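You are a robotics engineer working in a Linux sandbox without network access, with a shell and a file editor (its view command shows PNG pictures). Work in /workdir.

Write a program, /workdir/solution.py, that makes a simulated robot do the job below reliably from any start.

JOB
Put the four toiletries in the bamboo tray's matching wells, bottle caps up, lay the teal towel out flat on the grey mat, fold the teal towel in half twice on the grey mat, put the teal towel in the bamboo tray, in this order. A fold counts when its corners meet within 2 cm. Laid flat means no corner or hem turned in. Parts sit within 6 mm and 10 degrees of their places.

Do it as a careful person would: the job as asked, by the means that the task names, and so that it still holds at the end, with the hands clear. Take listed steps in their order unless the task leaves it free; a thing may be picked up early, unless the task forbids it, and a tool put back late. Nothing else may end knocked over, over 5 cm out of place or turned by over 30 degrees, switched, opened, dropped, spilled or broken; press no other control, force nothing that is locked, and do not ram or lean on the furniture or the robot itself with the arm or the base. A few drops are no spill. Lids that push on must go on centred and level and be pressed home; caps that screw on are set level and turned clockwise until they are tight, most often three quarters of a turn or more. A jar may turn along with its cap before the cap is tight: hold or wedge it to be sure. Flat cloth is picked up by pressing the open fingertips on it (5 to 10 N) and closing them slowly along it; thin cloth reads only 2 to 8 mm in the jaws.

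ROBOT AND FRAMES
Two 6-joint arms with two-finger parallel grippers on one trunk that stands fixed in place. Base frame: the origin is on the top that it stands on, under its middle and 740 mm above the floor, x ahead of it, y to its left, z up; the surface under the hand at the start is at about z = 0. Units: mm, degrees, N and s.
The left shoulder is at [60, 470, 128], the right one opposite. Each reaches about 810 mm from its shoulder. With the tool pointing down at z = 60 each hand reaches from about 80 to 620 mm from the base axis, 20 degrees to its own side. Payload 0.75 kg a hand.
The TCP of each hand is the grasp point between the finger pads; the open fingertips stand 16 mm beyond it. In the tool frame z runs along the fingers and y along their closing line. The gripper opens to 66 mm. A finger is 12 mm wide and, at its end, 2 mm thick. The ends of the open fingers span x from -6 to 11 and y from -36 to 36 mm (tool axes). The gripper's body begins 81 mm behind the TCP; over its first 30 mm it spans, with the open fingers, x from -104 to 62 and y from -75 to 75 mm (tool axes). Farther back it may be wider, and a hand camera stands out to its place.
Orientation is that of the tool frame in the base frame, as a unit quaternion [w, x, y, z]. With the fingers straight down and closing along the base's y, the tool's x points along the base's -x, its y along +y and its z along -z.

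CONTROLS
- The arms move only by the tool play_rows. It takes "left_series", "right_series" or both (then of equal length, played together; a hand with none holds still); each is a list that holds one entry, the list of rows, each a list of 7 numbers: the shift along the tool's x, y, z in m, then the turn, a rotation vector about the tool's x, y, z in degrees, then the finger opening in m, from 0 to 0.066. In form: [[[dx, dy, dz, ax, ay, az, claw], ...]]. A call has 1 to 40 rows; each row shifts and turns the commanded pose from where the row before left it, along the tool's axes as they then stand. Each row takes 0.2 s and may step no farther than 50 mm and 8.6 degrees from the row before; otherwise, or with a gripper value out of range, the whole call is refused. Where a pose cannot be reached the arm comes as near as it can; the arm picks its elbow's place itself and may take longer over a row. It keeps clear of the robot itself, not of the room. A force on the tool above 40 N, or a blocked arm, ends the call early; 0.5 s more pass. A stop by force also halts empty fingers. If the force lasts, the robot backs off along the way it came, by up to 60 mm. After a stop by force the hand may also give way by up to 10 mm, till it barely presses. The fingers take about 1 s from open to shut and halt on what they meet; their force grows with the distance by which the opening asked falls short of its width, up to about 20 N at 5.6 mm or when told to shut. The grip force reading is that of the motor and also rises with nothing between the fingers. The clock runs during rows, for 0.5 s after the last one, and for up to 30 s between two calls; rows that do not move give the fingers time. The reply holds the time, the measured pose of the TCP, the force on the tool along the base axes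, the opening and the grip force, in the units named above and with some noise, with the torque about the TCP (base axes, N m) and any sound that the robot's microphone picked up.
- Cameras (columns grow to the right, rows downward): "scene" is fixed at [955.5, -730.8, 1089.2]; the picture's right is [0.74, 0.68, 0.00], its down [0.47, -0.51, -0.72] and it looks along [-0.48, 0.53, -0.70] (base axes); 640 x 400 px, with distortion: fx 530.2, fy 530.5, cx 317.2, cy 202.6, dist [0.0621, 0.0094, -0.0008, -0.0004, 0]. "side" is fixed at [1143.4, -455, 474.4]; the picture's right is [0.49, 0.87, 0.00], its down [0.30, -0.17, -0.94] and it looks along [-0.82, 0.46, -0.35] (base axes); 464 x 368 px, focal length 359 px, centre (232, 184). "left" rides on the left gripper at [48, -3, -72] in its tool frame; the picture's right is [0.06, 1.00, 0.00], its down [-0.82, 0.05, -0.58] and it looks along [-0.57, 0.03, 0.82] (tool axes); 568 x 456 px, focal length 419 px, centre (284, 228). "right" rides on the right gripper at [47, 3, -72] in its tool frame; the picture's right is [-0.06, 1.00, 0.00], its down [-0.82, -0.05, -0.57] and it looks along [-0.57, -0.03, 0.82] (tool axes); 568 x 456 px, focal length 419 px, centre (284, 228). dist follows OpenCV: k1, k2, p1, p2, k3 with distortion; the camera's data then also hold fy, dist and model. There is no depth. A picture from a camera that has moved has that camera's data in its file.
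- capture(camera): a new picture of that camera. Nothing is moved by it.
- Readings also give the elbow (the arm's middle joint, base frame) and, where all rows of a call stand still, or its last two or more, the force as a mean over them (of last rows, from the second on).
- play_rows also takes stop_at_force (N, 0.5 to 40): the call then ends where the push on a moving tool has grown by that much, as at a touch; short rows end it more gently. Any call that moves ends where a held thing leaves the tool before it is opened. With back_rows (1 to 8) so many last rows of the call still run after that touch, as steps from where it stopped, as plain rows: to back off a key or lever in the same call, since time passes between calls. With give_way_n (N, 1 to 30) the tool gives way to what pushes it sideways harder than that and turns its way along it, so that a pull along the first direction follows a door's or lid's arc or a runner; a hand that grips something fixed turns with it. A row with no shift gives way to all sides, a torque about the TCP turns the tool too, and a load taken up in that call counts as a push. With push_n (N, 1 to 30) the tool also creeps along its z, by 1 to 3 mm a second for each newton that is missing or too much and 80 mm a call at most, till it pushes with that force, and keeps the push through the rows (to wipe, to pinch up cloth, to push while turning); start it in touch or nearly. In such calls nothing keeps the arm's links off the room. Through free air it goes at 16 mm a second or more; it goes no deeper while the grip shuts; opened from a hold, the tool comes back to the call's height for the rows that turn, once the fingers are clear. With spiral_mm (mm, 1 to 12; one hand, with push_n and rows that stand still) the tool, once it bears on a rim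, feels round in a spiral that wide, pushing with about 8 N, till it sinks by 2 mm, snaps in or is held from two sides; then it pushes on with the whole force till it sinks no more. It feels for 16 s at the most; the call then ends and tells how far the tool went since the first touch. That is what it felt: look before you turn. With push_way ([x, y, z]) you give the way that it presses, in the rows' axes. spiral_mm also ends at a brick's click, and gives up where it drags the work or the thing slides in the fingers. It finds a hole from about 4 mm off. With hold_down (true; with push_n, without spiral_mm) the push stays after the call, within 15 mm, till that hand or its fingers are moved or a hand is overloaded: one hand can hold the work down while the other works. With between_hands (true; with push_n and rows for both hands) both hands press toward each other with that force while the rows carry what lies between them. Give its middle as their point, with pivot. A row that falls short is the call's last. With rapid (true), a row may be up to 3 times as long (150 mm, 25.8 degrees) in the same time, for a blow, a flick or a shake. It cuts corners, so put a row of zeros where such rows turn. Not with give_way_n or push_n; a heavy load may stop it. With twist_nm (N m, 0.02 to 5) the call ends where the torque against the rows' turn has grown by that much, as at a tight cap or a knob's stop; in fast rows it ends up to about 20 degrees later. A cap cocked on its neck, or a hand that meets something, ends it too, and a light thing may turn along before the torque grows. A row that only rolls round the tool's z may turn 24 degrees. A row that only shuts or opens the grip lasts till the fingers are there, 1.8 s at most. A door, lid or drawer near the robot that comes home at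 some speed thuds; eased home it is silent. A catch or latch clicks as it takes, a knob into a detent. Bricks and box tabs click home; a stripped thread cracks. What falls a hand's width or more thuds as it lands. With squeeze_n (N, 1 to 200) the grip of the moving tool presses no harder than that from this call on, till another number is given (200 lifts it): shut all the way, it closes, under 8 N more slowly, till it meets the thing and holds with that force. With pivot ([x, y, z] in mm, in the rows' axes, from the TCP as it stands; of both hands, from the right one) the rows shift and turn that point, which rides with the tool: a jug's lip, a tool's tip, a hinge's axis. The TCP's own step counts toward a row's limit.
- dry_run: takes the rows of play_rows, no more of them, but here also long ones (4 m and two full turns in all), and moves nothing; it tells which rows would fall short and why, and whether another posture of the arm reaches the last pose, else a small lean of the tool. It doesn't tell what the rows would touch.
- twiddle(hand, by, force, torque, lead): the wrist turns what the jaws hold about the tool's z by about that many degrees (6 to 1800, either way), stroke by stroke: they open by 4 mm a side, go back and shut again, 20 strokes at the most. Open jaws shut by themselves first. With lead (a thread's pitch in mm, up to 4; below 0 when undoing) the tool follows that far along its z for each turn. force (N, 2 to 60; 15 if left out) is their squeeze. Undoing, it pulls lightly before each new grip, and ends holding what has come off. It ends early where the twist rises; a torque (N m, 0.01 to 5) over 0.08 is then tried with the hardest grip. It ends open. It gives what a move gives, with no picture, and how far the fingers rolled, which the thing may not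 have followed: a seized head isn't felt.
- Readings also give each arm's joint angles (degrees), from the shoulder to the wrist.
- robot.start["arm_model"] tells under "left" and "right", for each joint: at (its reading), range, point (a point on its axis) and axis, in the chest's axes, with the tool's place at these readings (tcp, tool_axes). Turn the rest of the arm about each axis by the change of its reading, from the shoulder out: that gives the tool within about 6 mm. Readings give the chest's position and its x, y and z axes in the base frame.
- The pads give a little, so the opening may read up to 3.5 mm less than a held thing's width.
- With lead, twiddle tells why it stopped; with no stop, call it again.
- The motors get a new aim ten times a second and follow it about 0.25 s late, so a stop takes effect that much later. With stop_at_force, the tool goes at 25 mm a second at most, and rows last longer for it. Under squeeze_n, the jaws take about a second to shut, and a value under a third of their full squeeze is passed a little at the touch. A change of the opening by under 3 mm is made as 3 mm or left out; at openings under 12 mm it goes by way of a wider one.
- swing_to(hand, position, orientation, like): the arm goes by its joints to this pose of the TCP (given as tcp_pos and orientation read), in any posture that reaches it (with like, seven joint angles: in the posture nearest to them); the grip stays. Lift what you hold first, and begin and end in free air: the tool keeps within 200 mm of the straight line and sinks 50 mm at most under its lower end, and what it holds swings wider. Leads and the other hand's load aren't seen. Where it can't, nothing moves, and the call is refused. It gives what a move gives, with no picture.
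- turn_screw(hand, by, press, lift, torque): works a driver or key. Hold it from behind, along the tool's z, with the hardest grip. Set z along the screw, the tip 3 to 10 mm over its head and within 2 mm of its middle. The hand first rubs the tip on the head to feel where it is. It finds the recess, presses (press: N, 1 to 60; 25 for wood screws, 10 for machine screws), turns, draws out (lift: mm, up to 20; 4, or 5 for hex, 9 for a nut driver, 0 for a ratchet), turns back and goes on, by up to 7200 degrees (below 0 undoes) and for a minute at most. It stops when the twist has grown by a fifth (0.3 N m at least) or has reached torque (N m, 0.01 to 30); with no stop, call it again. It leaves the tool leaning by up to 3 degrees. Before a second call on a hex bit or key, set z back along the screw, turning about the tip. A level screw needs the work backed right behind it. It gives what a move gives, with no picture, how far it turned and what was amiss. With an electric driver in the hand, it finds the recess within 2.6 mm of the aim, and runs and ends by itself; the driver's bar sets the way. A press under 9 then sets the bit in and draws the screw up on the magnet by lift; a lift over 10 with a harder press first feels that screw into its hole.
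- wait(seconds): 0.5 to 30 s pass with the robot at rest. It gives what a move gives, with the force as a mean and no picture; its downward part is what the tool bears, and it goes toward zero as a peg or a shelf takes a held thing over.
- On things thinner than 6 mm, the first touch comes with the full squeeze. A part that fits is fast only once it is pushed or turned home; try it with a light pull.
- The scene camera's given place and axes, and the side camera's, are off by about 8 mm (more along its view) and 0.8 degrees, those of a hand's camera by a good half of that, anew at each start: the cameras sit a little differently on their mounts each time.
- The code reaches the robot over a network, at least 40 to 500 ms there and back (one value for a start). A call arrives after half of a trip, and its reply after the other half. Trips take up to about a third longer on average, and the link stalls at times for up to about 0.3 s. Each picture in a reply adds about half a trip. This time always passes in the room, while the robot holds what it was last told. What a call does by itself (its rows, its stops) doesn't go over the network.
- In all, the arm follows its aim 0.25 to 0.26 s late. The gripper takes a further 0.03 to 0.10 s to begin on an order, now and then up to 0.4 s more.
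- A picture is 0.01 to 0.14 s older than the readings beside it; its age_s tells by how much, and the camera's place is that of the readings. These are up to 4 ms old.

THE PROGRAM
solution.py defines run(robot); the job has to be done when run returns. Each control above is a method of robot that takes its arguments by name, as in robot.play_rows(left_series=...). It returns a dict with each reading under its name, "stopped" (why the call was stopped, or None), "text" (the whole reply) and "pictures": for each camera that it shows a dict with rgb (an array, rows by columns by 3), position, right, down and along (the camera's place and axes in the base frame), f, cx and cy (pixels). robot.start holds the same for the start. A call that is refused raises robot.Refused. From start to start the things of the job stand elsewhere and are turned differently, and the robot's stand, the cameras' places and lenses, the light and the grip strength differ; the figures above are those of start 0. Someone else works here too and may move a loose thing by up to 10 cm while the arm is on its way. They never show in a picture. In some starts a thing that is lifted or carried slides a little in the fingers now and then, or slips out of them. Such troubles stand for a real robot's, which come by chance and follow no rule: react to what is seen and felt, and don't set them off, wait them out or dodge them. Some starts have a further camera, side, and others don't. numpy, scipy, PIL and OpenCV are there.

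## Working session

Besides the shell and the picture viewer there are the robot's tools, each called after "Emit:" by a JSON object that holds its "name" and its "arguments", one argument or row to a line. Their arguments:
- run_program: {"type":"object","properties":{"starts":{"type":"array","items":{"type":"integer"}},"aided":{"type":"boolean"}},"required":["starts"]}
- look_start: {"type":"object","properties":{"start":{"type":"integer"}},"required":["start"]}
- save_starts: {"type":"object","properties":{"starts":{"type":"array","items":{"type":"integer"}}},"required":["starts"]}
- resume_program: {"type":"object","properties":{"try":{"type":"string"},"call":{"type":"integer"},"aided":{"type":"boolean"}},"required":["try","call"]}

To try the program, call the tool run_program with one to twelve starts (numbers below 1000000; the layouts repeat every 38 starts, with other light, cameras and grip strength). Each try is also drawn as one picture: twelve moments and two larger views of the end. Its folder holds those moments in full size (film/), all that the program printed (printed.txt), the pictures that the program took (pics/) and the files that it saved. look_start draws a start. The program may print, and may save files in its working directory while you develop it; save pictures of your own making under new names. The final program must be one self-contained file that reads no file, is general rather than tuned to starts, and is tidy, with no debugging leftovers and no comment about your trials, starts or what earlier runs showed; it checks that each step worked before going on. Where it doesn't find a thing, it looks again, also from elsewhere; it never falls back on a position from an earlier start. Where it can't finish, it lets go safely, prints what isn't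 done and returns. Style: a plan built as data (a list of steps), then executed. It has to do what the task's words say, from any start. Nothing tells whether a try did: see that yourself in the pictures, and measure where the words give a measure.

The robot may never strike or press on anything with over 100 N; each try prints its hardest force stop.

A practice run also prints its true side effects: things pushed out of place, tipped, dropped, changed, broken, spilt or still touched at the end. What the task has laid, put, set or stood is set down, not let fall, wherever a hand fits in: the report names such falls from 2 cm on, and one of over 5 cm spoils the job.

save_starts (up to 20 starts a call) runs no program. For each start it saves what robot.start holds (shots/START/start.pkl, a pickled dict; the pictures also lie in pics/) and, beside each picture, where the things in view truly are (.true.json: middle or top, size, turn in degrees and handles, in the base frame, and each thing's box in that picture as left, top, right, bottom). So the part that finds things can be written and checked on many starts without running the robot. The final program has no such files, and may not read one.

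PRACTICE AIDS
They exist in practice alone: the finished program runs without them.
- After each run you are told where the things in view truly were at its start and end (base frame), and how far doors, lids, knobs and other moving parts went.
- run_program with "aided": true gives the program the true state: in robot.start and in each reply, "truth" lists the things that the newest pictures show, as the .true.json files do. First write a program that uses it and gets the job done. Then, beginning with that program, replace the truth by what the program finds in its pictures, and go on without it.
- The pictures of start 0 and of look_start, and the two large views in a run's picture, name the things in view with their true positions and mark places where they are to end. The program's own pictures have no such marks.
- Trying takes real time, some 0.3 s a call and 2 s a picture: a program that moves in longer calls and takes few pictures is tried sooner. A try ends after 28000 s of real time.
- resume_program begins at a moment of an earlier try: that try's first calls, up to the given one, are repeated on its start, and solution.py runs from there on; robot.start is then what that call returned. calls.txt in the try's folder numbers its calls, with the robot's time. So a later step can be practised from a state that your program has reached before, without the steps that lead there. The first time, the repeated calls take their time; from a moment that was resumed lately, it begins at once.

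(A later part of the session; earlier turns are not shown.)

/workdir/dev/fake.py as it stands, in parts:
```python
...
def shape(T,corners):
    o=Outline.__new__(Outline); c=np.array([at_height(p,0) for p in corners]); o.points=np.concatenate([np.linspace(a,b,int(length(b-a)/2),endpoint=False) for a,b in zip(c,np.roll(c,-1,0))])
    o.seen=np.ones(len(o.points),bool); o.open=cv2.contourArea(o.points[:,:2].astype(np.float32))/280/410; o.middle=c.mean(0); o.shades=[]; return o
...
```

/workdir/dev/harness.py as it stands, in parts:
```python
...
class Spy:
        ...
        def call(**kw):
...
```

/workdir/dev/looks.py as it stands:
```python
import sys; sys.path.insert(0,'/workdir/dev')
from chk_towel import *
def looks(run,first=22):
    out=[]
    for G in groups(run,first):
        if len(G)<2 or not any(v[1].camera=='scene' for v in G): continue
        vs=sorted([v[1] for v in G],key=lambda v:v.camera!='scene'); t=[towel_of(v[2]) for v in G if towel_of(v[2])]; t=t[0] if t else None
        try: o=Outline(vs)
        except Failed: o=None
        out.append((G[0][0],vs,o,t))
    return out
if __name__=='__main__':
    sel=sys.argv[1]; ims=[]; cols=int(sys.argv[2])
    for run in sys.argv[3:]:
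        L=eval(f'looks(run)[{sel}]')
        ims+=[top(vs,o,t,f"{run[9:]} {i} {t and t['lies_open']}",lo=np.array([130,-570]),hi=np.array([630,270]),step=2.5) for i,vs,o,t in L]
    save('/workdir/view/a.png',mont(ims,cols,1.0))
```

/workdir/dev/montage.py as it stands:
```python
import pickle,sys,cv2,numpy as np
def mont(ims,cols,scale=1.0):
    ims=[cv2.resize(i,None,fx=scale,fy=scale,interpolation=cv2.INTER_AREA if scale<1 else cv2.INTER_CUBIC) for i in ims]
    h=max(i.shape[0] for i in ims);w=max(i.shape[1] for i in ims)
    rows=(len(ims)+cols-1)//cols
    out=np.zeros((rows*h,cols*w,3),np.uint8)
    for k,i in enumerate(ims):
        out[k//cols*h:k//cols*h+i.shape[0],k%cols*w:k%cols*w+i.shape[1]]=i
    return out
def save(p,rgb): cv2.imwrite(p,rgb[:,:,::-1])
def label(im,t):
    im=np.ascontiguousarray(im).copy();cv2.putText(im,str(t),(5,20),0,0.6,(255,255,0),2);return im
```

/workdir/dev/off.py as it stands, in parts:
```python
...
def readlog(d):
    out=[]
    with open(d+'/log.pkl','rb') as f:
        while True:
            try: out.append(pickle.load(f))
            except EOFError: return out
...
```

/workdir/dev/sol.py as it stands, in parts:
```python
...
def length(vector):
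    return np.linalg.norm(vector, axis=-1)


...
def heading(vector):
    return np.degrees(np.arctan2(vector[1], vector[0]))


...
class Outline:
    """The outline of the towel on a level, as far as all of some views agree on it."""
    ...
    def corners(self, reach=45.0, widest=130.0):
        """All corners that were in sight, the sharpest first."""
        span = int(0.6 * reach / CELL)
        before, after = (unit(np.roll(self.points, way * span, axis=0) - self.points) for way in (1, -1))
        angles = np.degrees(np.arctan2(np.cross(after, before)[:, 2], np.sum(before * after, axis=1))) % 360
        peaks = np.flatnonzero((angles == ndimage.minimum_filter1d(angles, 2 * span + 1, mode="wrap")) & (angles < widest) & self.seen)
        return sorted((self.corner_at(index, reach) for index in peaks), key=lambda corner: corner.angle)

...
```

View /workdir/view/a.png

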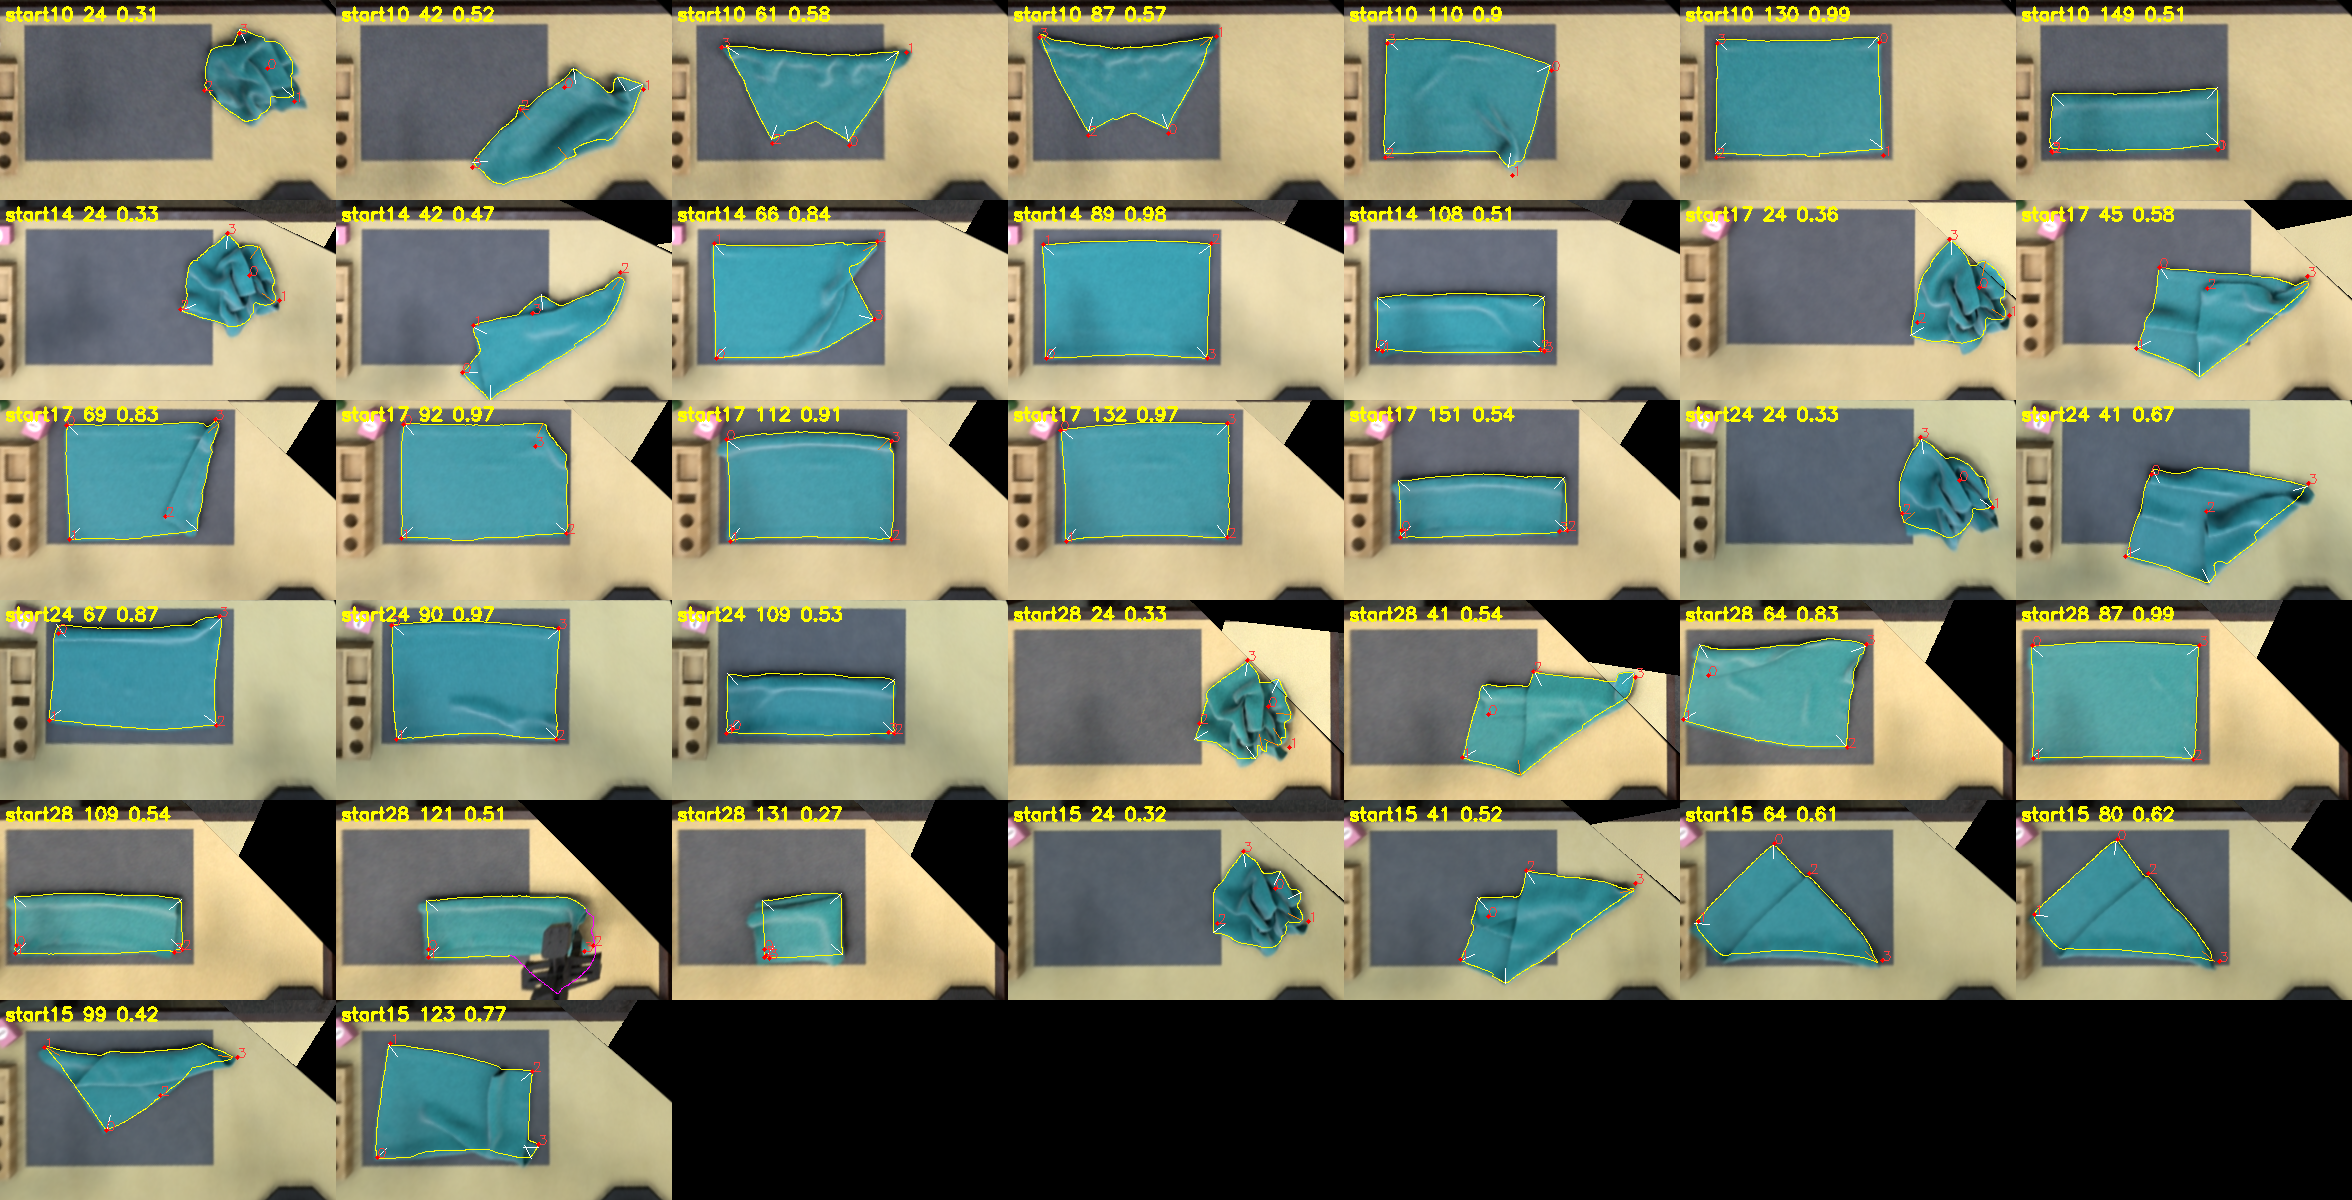

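```bash
cd /workdir && cat src/40_survey.py && cat src/30_view.py
```

```text
# ---------------------------------------------------------------- the mat, the tray and the arms' errors

MAT_SIZE = np.array([340.0, 470.0])
TRAY_HALF, TRAY_RIM, TRAY_FLOOR = 135.0, 24.0, 6.0
TOWEL_BAY, TOWEL_BAY_SIZE = np.array([0.0, 31.0, TRAY_RIM]), (258.0, 196.0)
BOTTLE_WELLS = [np.array([-102.5, -101.4, TRAY_RIM]), np.array([-45.2, -101.4, TRAY_RIM])]
CARTON_WELL = np.array([8.7, -101.3, TRAY_RIM])
SOAP_WELL = np.array([84.0, -101.5, TRAY_RIM])
MAT_EDGES = rectangle_edges([0, 0, 0], MAT_SIZE, 6)
TRAY_EDGES = (circle_edges(BOTTLE_WELLS[0], 17) + circle_edges(BOTTLE_WELLS[1], 17) + rectangle_edges(CARTON_WELL, (23, 43), 4)
              + rectangle_edges(SOAP_WELL, (67, 50), 5) + rectangle_edges(TOWEL_BAY, TOWEL_BAY_SIZE, 8))
CLOSE_TRAY_EDGES = (circle_edges(BOTTLE_WELLS[0], 17, 48) + circle_edges(BOTTLE_WELLS[1], 17, 48) + rectangle_edges(CARTON_WELL, (23, 43), 2)
                    + rectangle_edges(SOAP_WELL, (67, 50), 3) + rectangle_edges(TOWEL_BAY, TOWEL_BAY_SIZE, 5))
FINGER_EDGES = (straight_edge([0.5, 33, 16], [8, 33, 16], [0, 0, 1], 1.2) + straight_edge([-1.8, 33, 14], [-6.7, 33, -16], [-1, 0, 0], 3)
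                + straight_edge([0.5, -33, 16], [8, -33, 16], [0, 0, 1], 1.2) + straight_edge([-1.8, -33, 14], [-6.7, -33, -16], [-1, 0, 0], 3))
ARM_SPREAD = np.array([1.5, 1, 1, 3, 2, 2] + [3, 3, 3, 0.5, 0.5, 0.5] + [4, 4, 2, 0.3, 0.3, 0.3])
SCENE_SPREAD = np.array([8, 8, 12, 0.8, 0.8, 0.8])
TABLE_AREA = (100, -800), (800, 800)


def mat_border(inner, outer):
    return (outer.yellow - inner.yellow > 0.22) & (inner.red > -0.3) & (inner.light > 0.3 * outer.light) & (outer.light > 1.2 * inner.light)


def well_border(inner, outer):
    return (outer.yellow > 0.1) & (inner.yellow > 0.05) & (outer.light > 1.15 * inner.light)


def finger_border(inner, outer):
    return (inner.light < 60) & (outer.light > 1.6 * inner.light + 5)


def best_fit(view, measure, edges, z, yaws, width):
    """Place and yaw at which a measure rises the most from inside the edges to outside; also that mean rise."""
    step = 3.0
    top = view.top_view(measure, *TABLE_AREA, step, z)
    top = np.nan_to_num(top, nan=np.nanmedian(top)).astype(np.float32)
    half = int(length(edges.points[:, :2]).max() / step) + 5
    best = (-np.inf, None)
    for yaw in yaws:
        turned = edges.moved(flat_pose(0, 0, yaw))
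        pattern = np.zeros((2 * half + 1, 2 * half + 1), np.float32)
        for sign in (-1, 1):
            cells = ((turned.points + sign * width * turned.outward)[:, :2] / step).round().astype(int) + half
            np.add.at(pattern, tuple(cells.T), sign / len(cells))
        score = cv2.filter2D(top, -1, pattern, borderType=cv2.BORDER_REPLICATE)
        cell = np.unravel_index(score.argmax(), score.shape)
        best = max(best, (score[cell], [*(TABLE_AREA[0] + step * np.array(cell)), yaw]), key=lambda pair: pair[0])
    return np.array(best[1], float), best[0]


class Survey:
    """Finds the mat and the tray and, from their edges in all pictures together, the errors of arms and cameras."""

    def __init__(self, rig, scene):
        self.rig, self.views = rig, [scene]
        self.mat_place = best_fit(scene, np.clip(scene.yellow, -0.15, 0.25), MAT_EDGES, 0, range(-20, 21, 2), 7)[0]
        self.tray_place = np.zeros(3)
        self.adjust([8, 5, 3], with_tray=False)

    def find_tray(self, scene):
        wood = np.log(scene.light + 5) * (scene.yellow > 0.1)
        shade = np.where(wood > 0, wood - ndimage.gaussian_filter(wood, 6) / np.maximum(ndimage.gaussian_filter((wood > 0) * 1.0, 6), 0.01), 0)
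        self.tray_place = best_fit(scene, np.clip(shade, -0.3, 0.3), TRAY_EDGES, TRAY_RIM, range(-180, 180, 3), 4)[0]

    @property
    def mat(self):
        return flat_pose(*self.mat_place)

    @property
    def tray(self):
        return flat_pose(*self.tray_place)

    def matches(self, view, reach, with_tray):
        """Edge points found in a view, as (frame's name, points in that frame, pixels, normals)."""
        camera, hidden = view.pose, view.fingers
        found = []
        for name, edges, frame, test in [("mat", MAT_EDGES, self.mat, mat_border), ("tray", TRAY_EDGES, self.tray, well_border)][:1 + with_tray]:
            index, pixels, normals = view.find_edges(edges.moved(frame), camera, reach, test, hidden)
            found.append((name, edges.points[index], pixels, normals))
        if view.arm and view.gap > OPEN - 0.5:
            index, pixels, normals = view.find_edges(FINGER_EDGES, view.arm.mount(), 1.5 * reach, finger_border)
            found.append(("fingers", FINGER_EDGES.points[index], pixels, normals))
        return found

    def adjust(self, reaches, with_tray=True):
        """Matches edges and fits all errors in turn, seeking the edges ever nearer to where they are expected."""
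        arms = self.rig.arms
        spread = np.r_[ARM_SPREAD, ARM_SPREAD, SCENE_SPREAD, np.full(6, 1e3)]
        for reach in reaches:
            matched = [(view, self.matches(view, reach if view.arm else min(reach, 3 if self.views[1:] else 8), with_tray)) for view in self.views]

            def misfits(values):
                errors = {"left": values[:18], "right": values[18:36], "scene": values[36:42]}
                frames = {"mat": flat_pose(*values[42:45]), "tray": flat_pose(*values[45:])}
                result = []
                for view, found in matched:
                    camera = view.pose_with(errors[view.camera])
                    for name, points, pixels, normals in found:
                        if name == "fingers":
                            shown = view.project(points, view.arm.mount(errors[view.camera]))
                        else:
                            shown = view.project(carry(frames[name], points), camera)
                        result.append(np.sum((shown - pixels) * normals, axis=1))
                return np.concatenate(result)

            values = np.r_[arms["left"].errors, arms["right"].errors, self.rig.scene_error, self.mat_place, self.tray_place]
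            middle = np.r_[np.zeros(42), values[42:]]
            values, self.misfit, self.info = robust_fit(misfits, values, middle, spread, max(0.6, reach / 5))
            arms["left"].errors, arms["right"].errors, self.rig.scene_error, self.mat_place, self.tray_place = np.split(values, [18, 36, 42, 45])


def robust_fit(misfits, values, middle, spread, scale, rounds=2):
    """Gauss-Newton fit that discounts misfits beyond scale and holds the values near their middle."""
    for _ in range(rounds):
        base = misfits(values)
        slopes = np.column_stack([(misfits(values + 0.01 * axis) - base) / 0.01 for axis in np.eye(len(values))])
        step = np.zeros(len(values))
        for _ in range(8):
            weights = 1 / (1 + ((base + slopes @ step) / scale) ** 2) / (2 * scale) ** 2
            information = slopes.T @ (slopes * weights[:, None]) + np.diag(spread ** -2.0)
            step = -np.linalg.solve(information, slopes.T @ (weights * base) + (values - middle) / spread ** 2)
        values = values + step
    return values, misfits(values), information



# Where the hands look from: x and y from the mat's middle, height, yaw and lean.
HIGH_VIEWS = [{"left": (-120, 270, 280, -20, -15), "right": (-90, -170, 290, -45, -25)},
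              {"left": (-60, 340, 220, 60, -25), "right": (-60, -60, 220, 80, 10)}]
LOW_VIEWS = [{"left": (30, 230, 150, 90, 10), "right": (50, -240, 140, 90, 10)},
             {"left": (-170, 220, 140, 45, 10), "right": (-170, -140, 140, 90, -35)},
             {"left": (-170, 340, 140, -45, -35), "right": (-170, 40, 130, 45, 10)},
             {"left": (-60, 230, 140, -45, -15), "right": (-170, -140, 130, 0, 10)},
             {"left": (-170, 140, 130, -90, 10), "right": (-60, -160, 130, -45, 10)}]


def survey_table(rig):
    """Looks at the mat and the tray from many sides, first from high up, and fits all errors to what is seen."""
    survey = Survey(rig, View(rig, "scene", rig.robot.start["pictures"]["scene"]))
    for views, reaches in ((HIGH_VIEWS, [60, 30, 15]), (LOW_VIEWS, [30, 15])):
        for both in views:
            rig.move({hand: pose(pointing(yaw, lean), survey.mat[:3, 3] + [x, y, z]) for hand, (x, y, z, yaw, lean) in both.items()}, rest=1)
            survey.views += [rig.look(hand) for hand in HANDS]
        survey.adjust(reaches, with_tray=False)
        survey.find_tray(survey.views[0])
        survey.adjust([10, 5, 3, 3])
    return survey

# ---------------------------------------------------------------- pictures

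FINGER_PIECES = [np.array([[x, y, z] for z, xs, ys in piece for x in xs for y in ys], float) for piece in (
    [(16, (-2, 10), (0, 2)), (-24, (-8, 19), (0, 14)), (-52, (-13, 24), (0, 24))],
    [(-42, (-30, 24), (2, 45)), (-60, (-60, 24), (2, 45))])]


def box_points(low, high, step):
    """Points all over the faces of a box."""
    axes = [np.linspace(a, b, int(np.ceil((b - a) / step)) + 1) for a, b in zip(low, high)]
    points = np.stack(np.meshgrid(*axes), axis=-1).reshape(-1, 3)
    return points[np.any((points == low) | (points == high), axis=1)]


def finger_pieces(gap):
    """The convex pieces of both fingers, in the tool frame."""
    return [(piece + [0, gap / 2, 0]) * [1, side, 1] for side in (-1, 1) for piece in FINGER_PIECES]


BODY_PIECES = [box_points([-104, -75, -111], [62, 75, -81], 19), box_points([26, -24, -100], [74, 24, -54], 16),
               box_points([-45, -45, -240], [45, 45, -111], 45)]


def limb_points(arm):
    """Clouds of points whose hulls hold an arm."""
    elbow, wrist, _ = arm.links(arm.joints)
    ball = box_points([-55] * 3, [55] * 3, 110)
    return [carry(arm.pose, piece) for piece in finger_pieces(arm.gap) + BODY_PIECES] + [np.r_[ball + elbow, ball + end] for end in (wrist, arm.shoulder)]


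def given_camera_pose(picture):
    axes = np.column_stack([picture["right"], picture["down"], picture["along"]])
    return pose(Rotation.from_matrix(axes).as_matrix(), picture["position"])


def sample(image, pixels, order=1):
    return ndimage.map_coordinates(image, [pixels[..., 1], pixels[..., 0]], order=order, mode="nearest")


class View:
    """A picture without lens distortion, its colour measures and the way to its camera's true pose."""

    def __init__(self, rig, camera, picture):
        self.rig, self.camera = rig, camera
        self.arm = rig.arms.get(camera)
        self.given_pose = given_camera_pose(picture)
        self.focal = np.array([picture["f"], picture.get("fy", picture["f"])])
        self.centre = np.array([picture["cx"], picture["cy"]]) - 0.5
        rgb = np.asarray(picture["rgb"], np.float32)
        if "dist" in picture:
            lens = np.array([[self.focal[0], 0, self.centre[0]], [0, self.focal[1], self.centre[1]], [0, 0, 1]])
            rgb = cv2.undistort(rgb, lens, np.asarray(picture["dist"], float))
        self.rgb = cv2.GaussianBlur(rgb, (0, 0), 0.7)
        red, green, blue = np.moveaxis(self.rgb, 2, 0)
        self.light = self.rgb.mean(axis=2)
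        self.yellow = ((red + green) / 2 - blue) / (self.light + 10)
        self.red = (red - green) / (self.light + 10)
        self.size = np.array(self.light.shape[::-1])
        self.tones = np.stack([np.log(self.light + 10), 1.5 * self.yellow, 1.5 * self.red], axis=-1)
        self.paint = {"pink": (self.red > 0.18) & (self.yellow < 0.5 * self.red) & (self.light > 40),
                      "red": (self.red > 0.5) & (self.yellow > 0.4 * self.red) & (self.light > 20),
                      "green": (self.red < -0.25) & (self.yellow > -0.06) & (self.light > 20),
                      "glossy": (self.red < 0.2) & (self.yellow > -0.15) & (self.light > 15),
                      "white": (np.abs(self.red) < 0.18) & (self.yellow < 0.16) & (self.light > 40)}
        self.limbs = [cloud for arm in rig.arms.values() if arm is not self.arm for cloud in limb_points(arm)]
        if self.arm:
            self.joints, self.gap = self.arm.joints.copy(), self.arm.gap

    def pose_with(self, errors):
        if self.arm:
            return self.arm.true_pose(self.joints, errors) @ self.arm.mount(errors)
        return self.given_pose @ nudge(errors)

    @property
    def pose(self):
        return self.pose_with(self.arm.errors if self.arm else self.rig.scene_error)

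    def project(self, points, camera=None):
        local = carry(inverse(self.pose if camera is None else camera), points)
        return local[..., :2] / np.maximum(local[..., 2:], 1.0) * self.focal + self.centre

    def ground(self, pixels, z=0.0):
        """Where the rays of pixels meet the level z."""
        camera = self.pose
        flat = (np.asarray(pixels, float) - self.centre) / self.focal
        rays = np.concatenate([flat, np.ones_like(flat[..., :1])], axis=-1) @ camera[:3, :3].T
        return camera[:3, 3] + rays * ((z - camera[2, 3]) / np.minimum(rays[..., 2:], -1e-3))

    def inside(self, pixels, margin=2):
        return np.all((pixels >= margin) & (pixels <= self.size - 1 - margin), axis=-1)

    def top_view(self, image, low, high, step, z=0.0):
        """A measure of this picture laid out on a level grid: rows run along x, columns along y; nan where unseen."""
        x, y = np.meshgrid(np.arange(low[0], high[0], step), np.arange(low[1], high[1], step), indexing="ij")
        pixels = self.project(np.stack([x, y, np.full_like(x, z, float)], axis=-1))
        return np.where(self.inside(pixels), sample(image, pixels), np.nan)

    def cover(self, clouds, margin=4):
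        """True where the hulls of these clouds of points are in the picture."""
        mask = np.zeros(self.light.shape, np.uint8)
        for cloud in clouds:
            if carry(inverse(self.pose), cloud)[:, 2].min() > 5:
                cv2.fillConvexPoly(mask, cv2.convexHull(np.clip(self.project(cloud), -5000, 5000).round().astype(np.int32)), 1)
        return cv2.dilate(mask, np.ones((2 * margin + 1, 2 * margin + 1))) > 0

    def at(self, image, pixels):
        """The image's values at the nearest pixels."""
        cells = np.clip(np.rint(pixels), 0, self.size - 1).astype(int)
        return image[cells[..., 1], cells[..., 0]]

    @cached_property
    def fingers(self):
        """True where the camera's own fingers hide the room."""
        mask = np.zeros(self.light.shape, np.uint8)
        if self.arm:
            for piece in finger_pieces(self.gap):
                corners = self.project(piece, self.arm.mount())
                cv2.fillConvexPoly(mask, cv2.convexHull(np.clip(corners, -5000, 5000).round().astype(np.int32)), 1)
        return cv2.dilate(mask, np.ones((9, 9))) > 0

    def find_edges(self, edges, camera, reach, test, hidden=None):
        """Seeks each edge point across its edge, up to reach pixels away, where test(inner, outer) holds.

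        Gives the indices of the points found, their pixels and the edges' normals in the picture.
        """
        pixels = self.project(edges.points, camera)
        tangents = self.project(edges.points + 0.5 * edges.tangents, camera) - pixels
        outward = self.project(edges.points + 0.5 * edges.outward, camera) - pixels
        normals = unit(tangents[:, ::-1] * [1, -1])
        normals *= np.where(np.sum(normals * outward, axis=1) < 0, -1, 1)[:, None]
        steps = np.arange(-reach - 3, reach + 3.01, 0.5)
        lines = pixels[:, None] + normals[:, None] * steps[None, :, None]
        usable = self.inside(lines, 1) & (carry(inverse(camera), edges.points)[:, 2:] > 20)
        if hidden is not None:
            usable &= sample(hidden.astype(np.uint8), lines, 0) == 0
        colours = np.stack([sample(image, lines) for image in (self.light, self.yellow, self.red)])
        count = len(steps) - 12
        inner, outer = (Colour(*colours[:, :, first:first + count]) for first in (1, 11))
        slope = (colours[0, :, 7:7 + count] - colours[0, :, 5:5 + count]) * np.sign(outer.light - inner.light)
        strength = slope * (test(inner, outer) & usable[:, :count] & usable[:, 12:])
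        index, best = np.arange(len(pixels)), np.clip(np.argmax(strength, axis=1), 1, count - 2)
        before, peak, after = (slope[index, best + k] for k in (-1, 0, 1))
        found = (strength[index, best] > 3) & (peak >= np.maximum(before, after))
        offset = steps[best + 6] + 0.25 * (before - after) / np.minimum(before - 2 * peak + after, -1e-6)
        return index[found], (pixels + normals * offset[:, None])[found], normals[found]


@dataclass
class Colour:
    light: np.ndarray
    yellow: np.ndarray
    red: np.ndarray


@dataclass
class Edges:
    """Points on the edges of a thing, each with its edge's direction and the way out."""
    points: np.ndarray
    tangents: np.ndarray
    outward: np.ndarray

    def __add__(self, other):
        return Edges(np.r_[self.points, other.points], np.r_[self.tangents, other.tangents], np.r_[self.outward, other.outward])

    def moved(self, frame):
        return Edges(carry(frame, self.points), self.tangents @ frame[:3, :3].T, self.outward @ frame[:3, :3].T)


def straight_edge(start, end, outward, step):
    start, end = np.array(start, float), np.array(end, float)
    count = max(2, int(length(end - start) / step))
    points = start + (end - start) * ((np.arange(count) + 0.5) / count)[:, None]
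    return Edges(points, np.tile(unit(end - start), (count, 1)), np.tile(np.array(outward, float), (count, 1)))


def rectangle_edges(centre, size, step):
    corners = np.add(centre, np.array([[-1, -1, 0], [1, -1, 0], [1, 1, 0], [-1, 1, 0]]) * [size[0] / 2, size[1] / 2, 0])
    sides = [straight_edge(a, b, np.cross(unit(b - a), UP), step) for a, b in zip(corners, np.roll(corners, -1, axis=0))]
    return sum(sides[1:], sides[0])


def circle_edges(centre, radius, count=24):
    outward = np.array([along(angle) for angle in np.arange(count) * 360 / count])
    return Edges(centre + radius * outward, np.cross(UP, outward), outward)
```

```bash
cd /workdir && cat > dev/chk_flat.py <<'E'
import sys; sys.path.insert(0,'/workdir/dev')
from looks import *
np.set_printoptions(precision=0,suppress=True,linewidth=200)
for run in sys.argv[1:]:
    for i,vs,o,t in looks(run):
        if not t or t['lies_open']<0.95: continue
        C=np.array(t['own_corners'])[:,:2]; C=np.array(sorted(C,key=lambda p:heading(p-C.mean(0))))
        print(run[5:],i,{k:t[k] for k in t if k in('size','lies_open','top_z')},C.astype(int).tolist())
        for sel in [vs]+[[v] for v in vs]:
            try: q=Outline(sel)
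            except Failed: continue
            cs=q.corners(); out=[]
            for c in C:
                b=min(cs,key=lambda k:length(k.point[:2]-c),default=None)
                out.append(str((b.point[:2]-c).round().astype(int).tolist()).ljust(11) if b and length(b.point[:2]-c)<30 else '-'.ljust(11))
            print('   ',(sel[0].camera if len(sel)==1 else 'all').ljust(6),*out)
E
python3 dev/chk_flat.py runs/028_start{10,14,17,24,28}
```

```text
028_start10 130 {'top_z': 8.0, 'lies_open': 0.99} [[240, -239], [522, -231], [521, 174], [235, 178]]
    all    [17, 3]     [15, 3]     [9, 4]      [9, 2]     
    scene  [11, -3]    [9, 1]      [9, 4]      [7, 2]     
    left   -           -           [10, 4]     [9, 2]     
    right  [17, 3]     [18, 3]     -           -          
028_start14 89 {'top_z': 9.0, 'lies_open': 0.98} [[233, -229], [519, -239], [517, 180], [233, 172]]
    all    [-1, 0]     [0, 0]      [0, 3]      [1, 4]     
    scene  [-2, 0]     [0, 0]      [0, 5]      [-1, 9]    
    left   -           -           [5, 3]      [1, 4]     
    right  [-1, -1]    [5, 0]      -           -          
028_start17 92 {'top_z': 16.0, 'lies_open': 0.97} [[295, -307], [512, -231], [567, 100], [283, 104]]
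    all    [0, -2]     -           [4, -1]     [1, 1]     
    scene  [-9, 0]     -           [-1, 0]     [-3, 2]    
    left   -           -           [4, -1]     [1, 1]     
    right  [0, -3]     -           -           -          
028_start17 132 {'top_z': 10.0, 'lies_open': 0.97} [[286, -281], [570, -280], [552, 137], [276, 123]]
    all    [0, 3]      [0, -2]     [3, -2]     [2, 0]     
    scene  [-12, 3]    [0, -2]     [3, 3]      [5, 7]     
    left   -           -           [6, -2]     [2, 0]     
    right  [0, 1]      [2, -4]     -           -          
028_start24 90 {'top_z': 17.0, 'lies_open': 0.97} [[281, -282], [558, -288], [564, 130], [279, 117]]
    all    [1, -2]     [-1, -3]    [4, -2]     [2, 0]     
    scene  [-2, -2]    [-1, -5]    [4, -2]     [-6, 1]    
    left   -           -           [7, -2]     [2, 0]     
    right  [1, -2]     [9, -3]     -           -          
028_start28 87 {'top_z': 9.0, 'lies_open': 0.99} [[231, -175], [516, -190], [514, 228], [233, 225]]
    all    [0, 0]      [-1, 1]     [-1, 2]     [-1, 4]    
    scene  [1, 0]      [-1, 1]     [-3, 10]    [3, 8]     
    left   -           -           [3, 2]      [-1, 4]    
    right  [0, -2]     [3, 2]      -           -          
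```

```bash
cd /workdir && grep -h "mat \[" runs/028_start{10,14,17,24,28}/dbg.txt; cat > dev/shots.py <<'E'
import sys; sys.path.insert(0,'/workdir/dev')
from off import *
# usage: shots.py COLS run:call[,call..] ...
ims=[]
for a in sys.argv[2:]:
    run,cs=a.split(':'); L=readlog('/workdir/runs/'+run)
    for c in cs.split(','):
        n,kw,d=L[int(c)-0]
        for k in range(0,4):
            if L[int(c)+k][0]=='capture': n,kw,d=L[int(c)+k]; break
        im=np.asarray(d['pictures'][kw['camera']]['rgb']); im=np.clip(im*1.3,0,255).astype(np.uint8)
        im=cv2.copyMakeBorder(im,0,456-im.shape[0],0,640-im.shape[1],0)
        ims.append(label(np.ascontiguousarray(im),f'{run[4:]} {c} {kw["camera"]}'))
save('/workdir/view/b.png',mont(ims,int(sys.argv[1]),1.0))
E
python3 - <<'E'
import sys; sys.path.insert(0,'/workdir/dev')
from off import *
for s in (17,28):
    L=readlog(f'runs/028_start{s}'); print(s,[(i,kw['camera'][0]) for i,(n,kw,d) in enumerate(L) if n=='capture' and i>85])
E
```

```text
[21 26s] mat [396.1 -28.1   0.3]
[21 28s] mat [384.6 -28.6  -0.2]
[21 25s] mat [435.3 -82.3  -0.4]
[21 26s] mat [436.3 -80.7  -0.3]
[21 25s] mat [384.4  20.7   0.2]
17 [(86, 's'), (90, 's'), (92, 's'), (93, 'l'), (94, 'r'), (106, 's'), (110, 's'), (112, 's'), (113, 'l'), (114, 'r'), (126, 's'), (130, 's'), (132, 's'), (133, 'l'), (134, 'r'), (143, 's'), (146, 's'), (149, 's'), (151, 's'), (152, 'l'), (153, 'r'), (161, 's'), (163, 's'), (164, 'l'), (168, 's'), (171, 's'), (173, 's'), (174, 'l'), (175, 'r')]
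28 [(87, 's'), (88, 'l'), (89, 'r'), (101, 's'), (104, 's'), (107, 's'), (109, 's'), (110, 'l'), (111, 'r'), (119, 's'), (121, 's'), (122, 'l'), (126, 's'), (129, 's'), (131, 's'), (132, 'l'), (133, 'r')]
```

```bash
cd /workdir && python3 dev/shots.py 4 028_start17:146,151,152,153,164,168,174,175 028_start28:104,109,110,111,122,126,132,133
```

```text
(no output)
```

View /workdir/view/b.png

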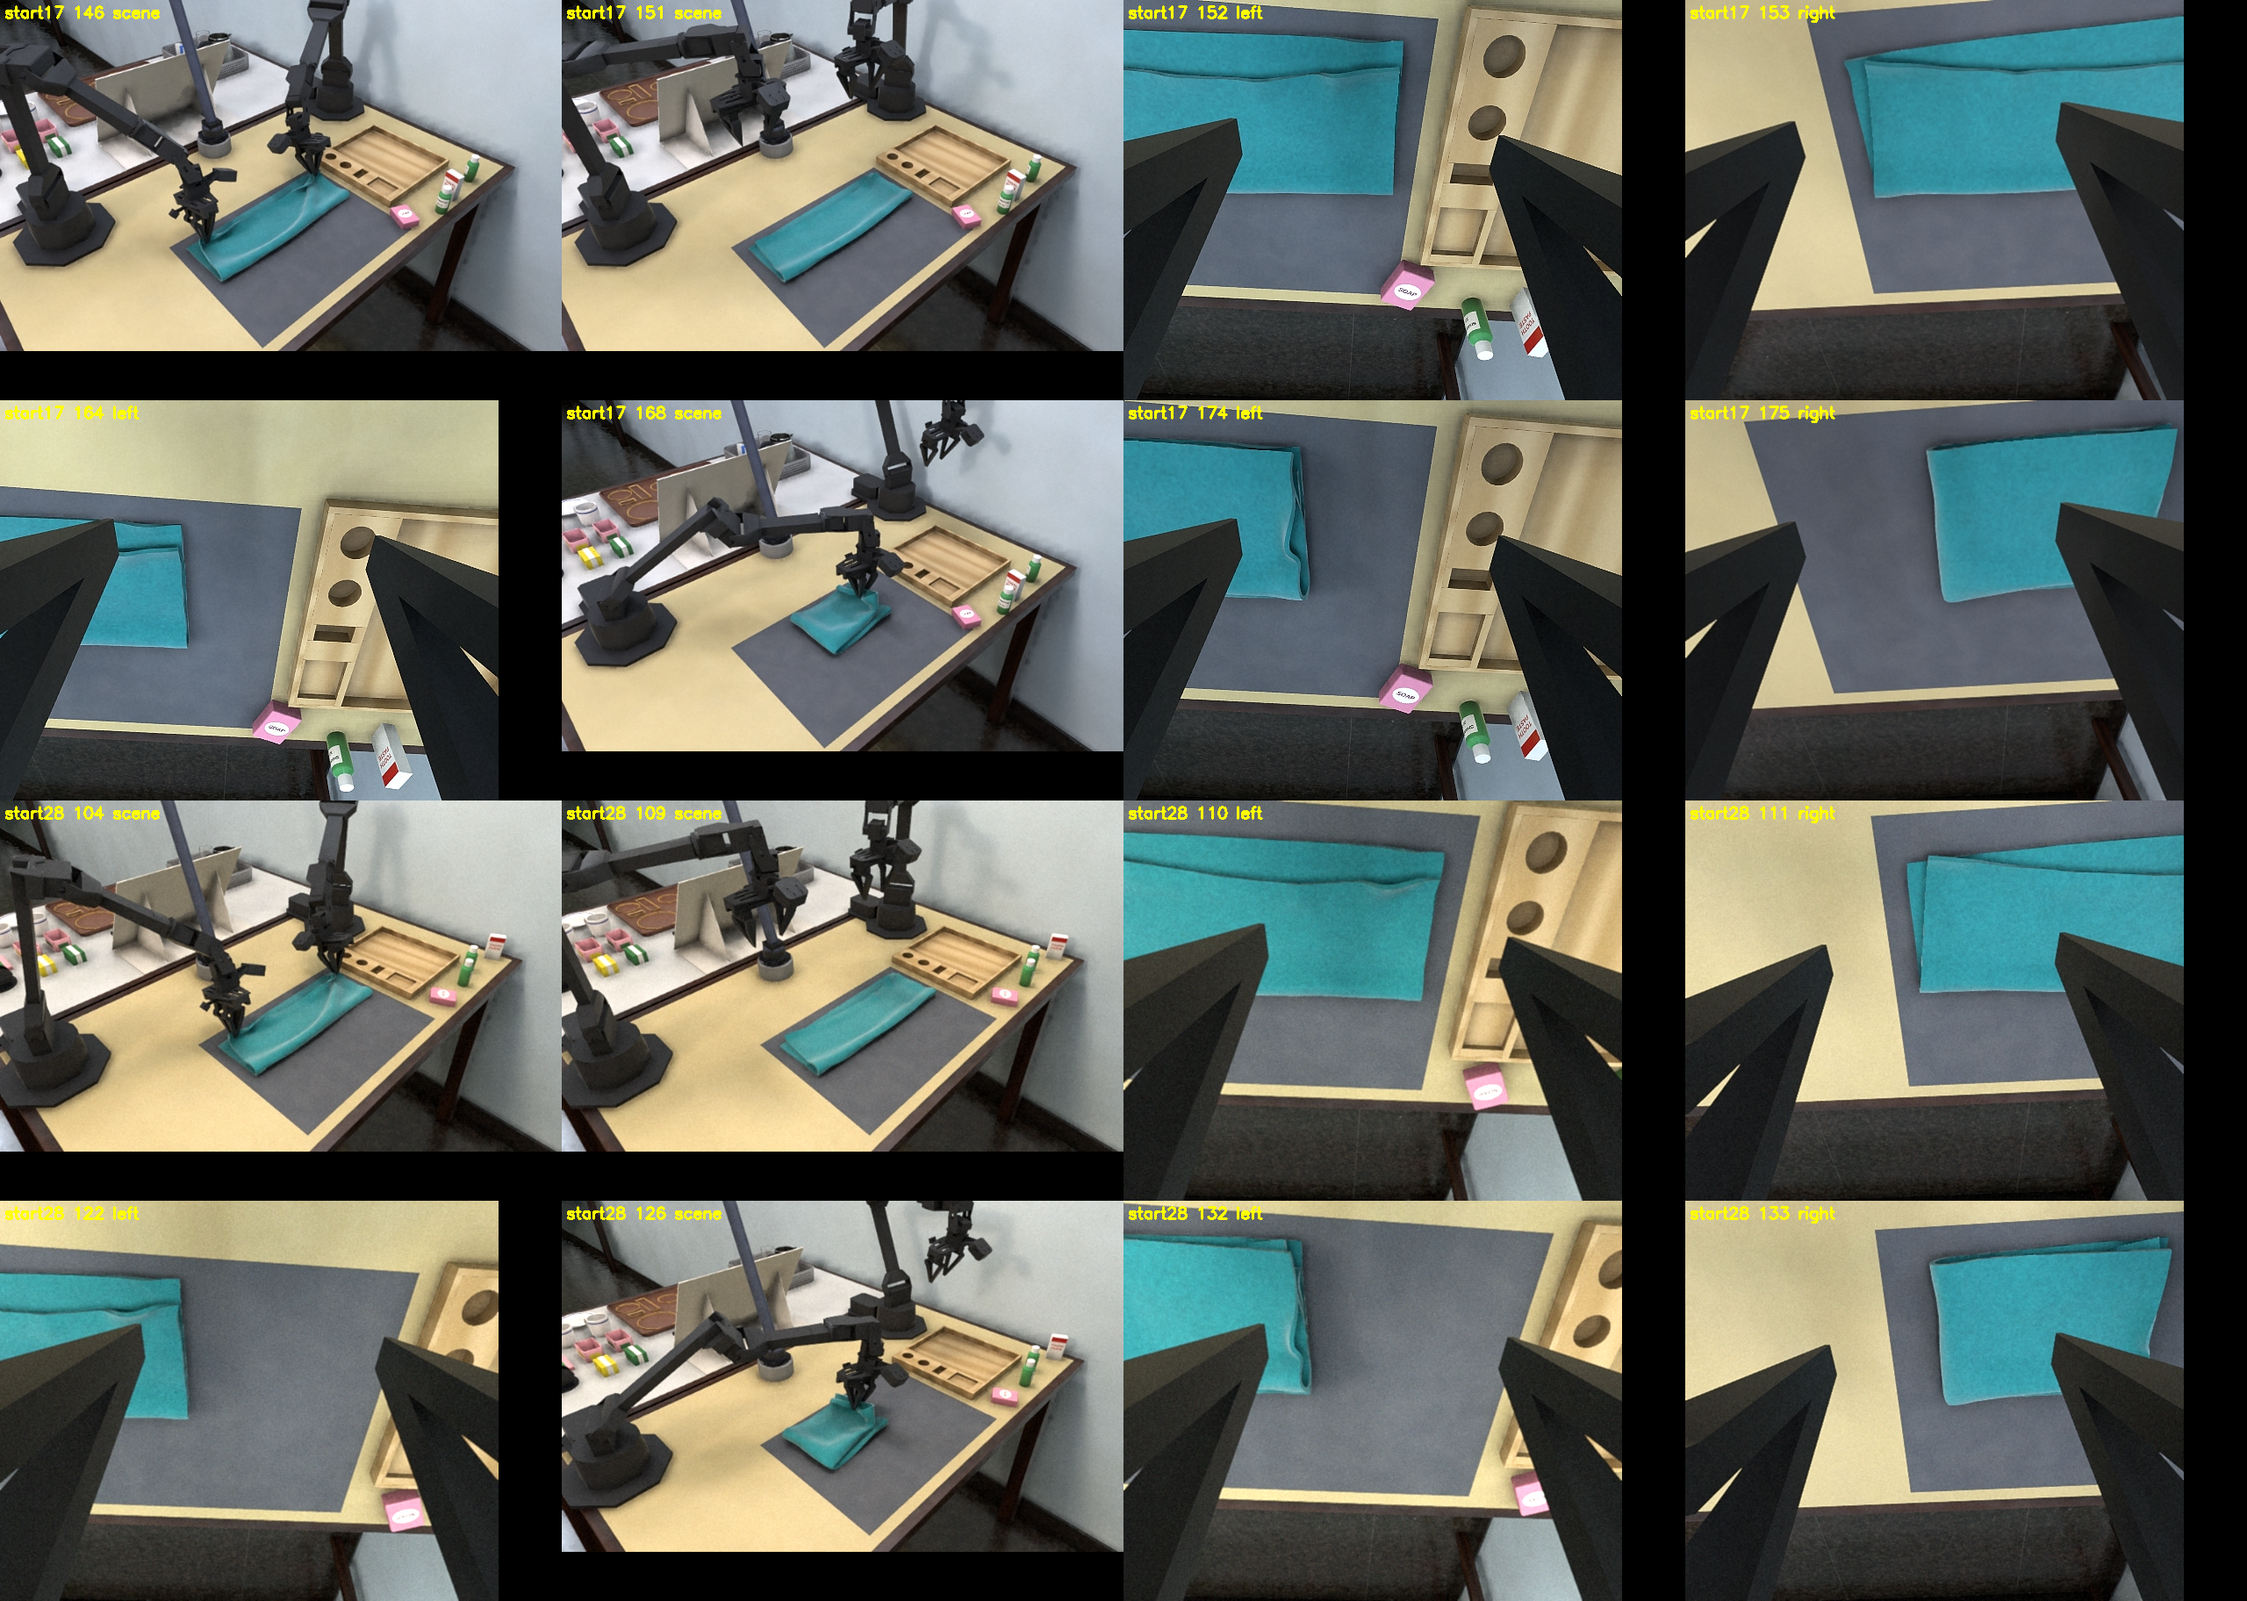

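```bash
cd /workdir && python3 dev/looks.py 0:6 6 runs/028_start{2,9,6,13,11,3}; grep -h "MOVE\|pinch \|edge" runs/028_start{2,9}/dbg.txt | cut -c1-120
```

```text
[26 34s] MOVE draw
[26 34s] pinch right [ 356. -242.    0.] [ 0.  0. -1.] 0
[43 72s] MOVE draw
[43 72s] pinch right [ 228. -119.    0.] [ 0.  0. -1.] 0
[61 115s] MOVE draw
[61 115s] pinch right [ 216. -138.    0.] [ 0.  0. -1.] 0
[79 153s] MOVE draw
[79 153s] pinch right [ 269. -145.    0.] [ 0.  0. -1.] 0
[100 193s] MOVE draw
[100 193s] pinch right [ 236. -147.    0.] [ 0.  0. -1.] 0
[26 38s] MOVE draw
[26 38s] pinch right [ 377. -416.    0.] [ 0.  0. -1.] 15
[52 91s] MOVE draw
[52 91s] pinch right [ 272. -114.    0.] [ 0.  0. -1.] 0
[69 130s] MOVE draw
[69 130s] pinch right [ 196. -102.    0.] [ 0.  0. -1.] 0
[91 176s] MOVE draw
[91 176s] pinch right [ 162. -130.    0.] [ 0.  0. -1.] 0
[108 218s] MOVE diagonal
[108 218s] pinch left [156. -58.   0.] [ 0.  0. -1.] 180 right [ 362. -421.    0.] [ 0.  0. -1.] 180
```

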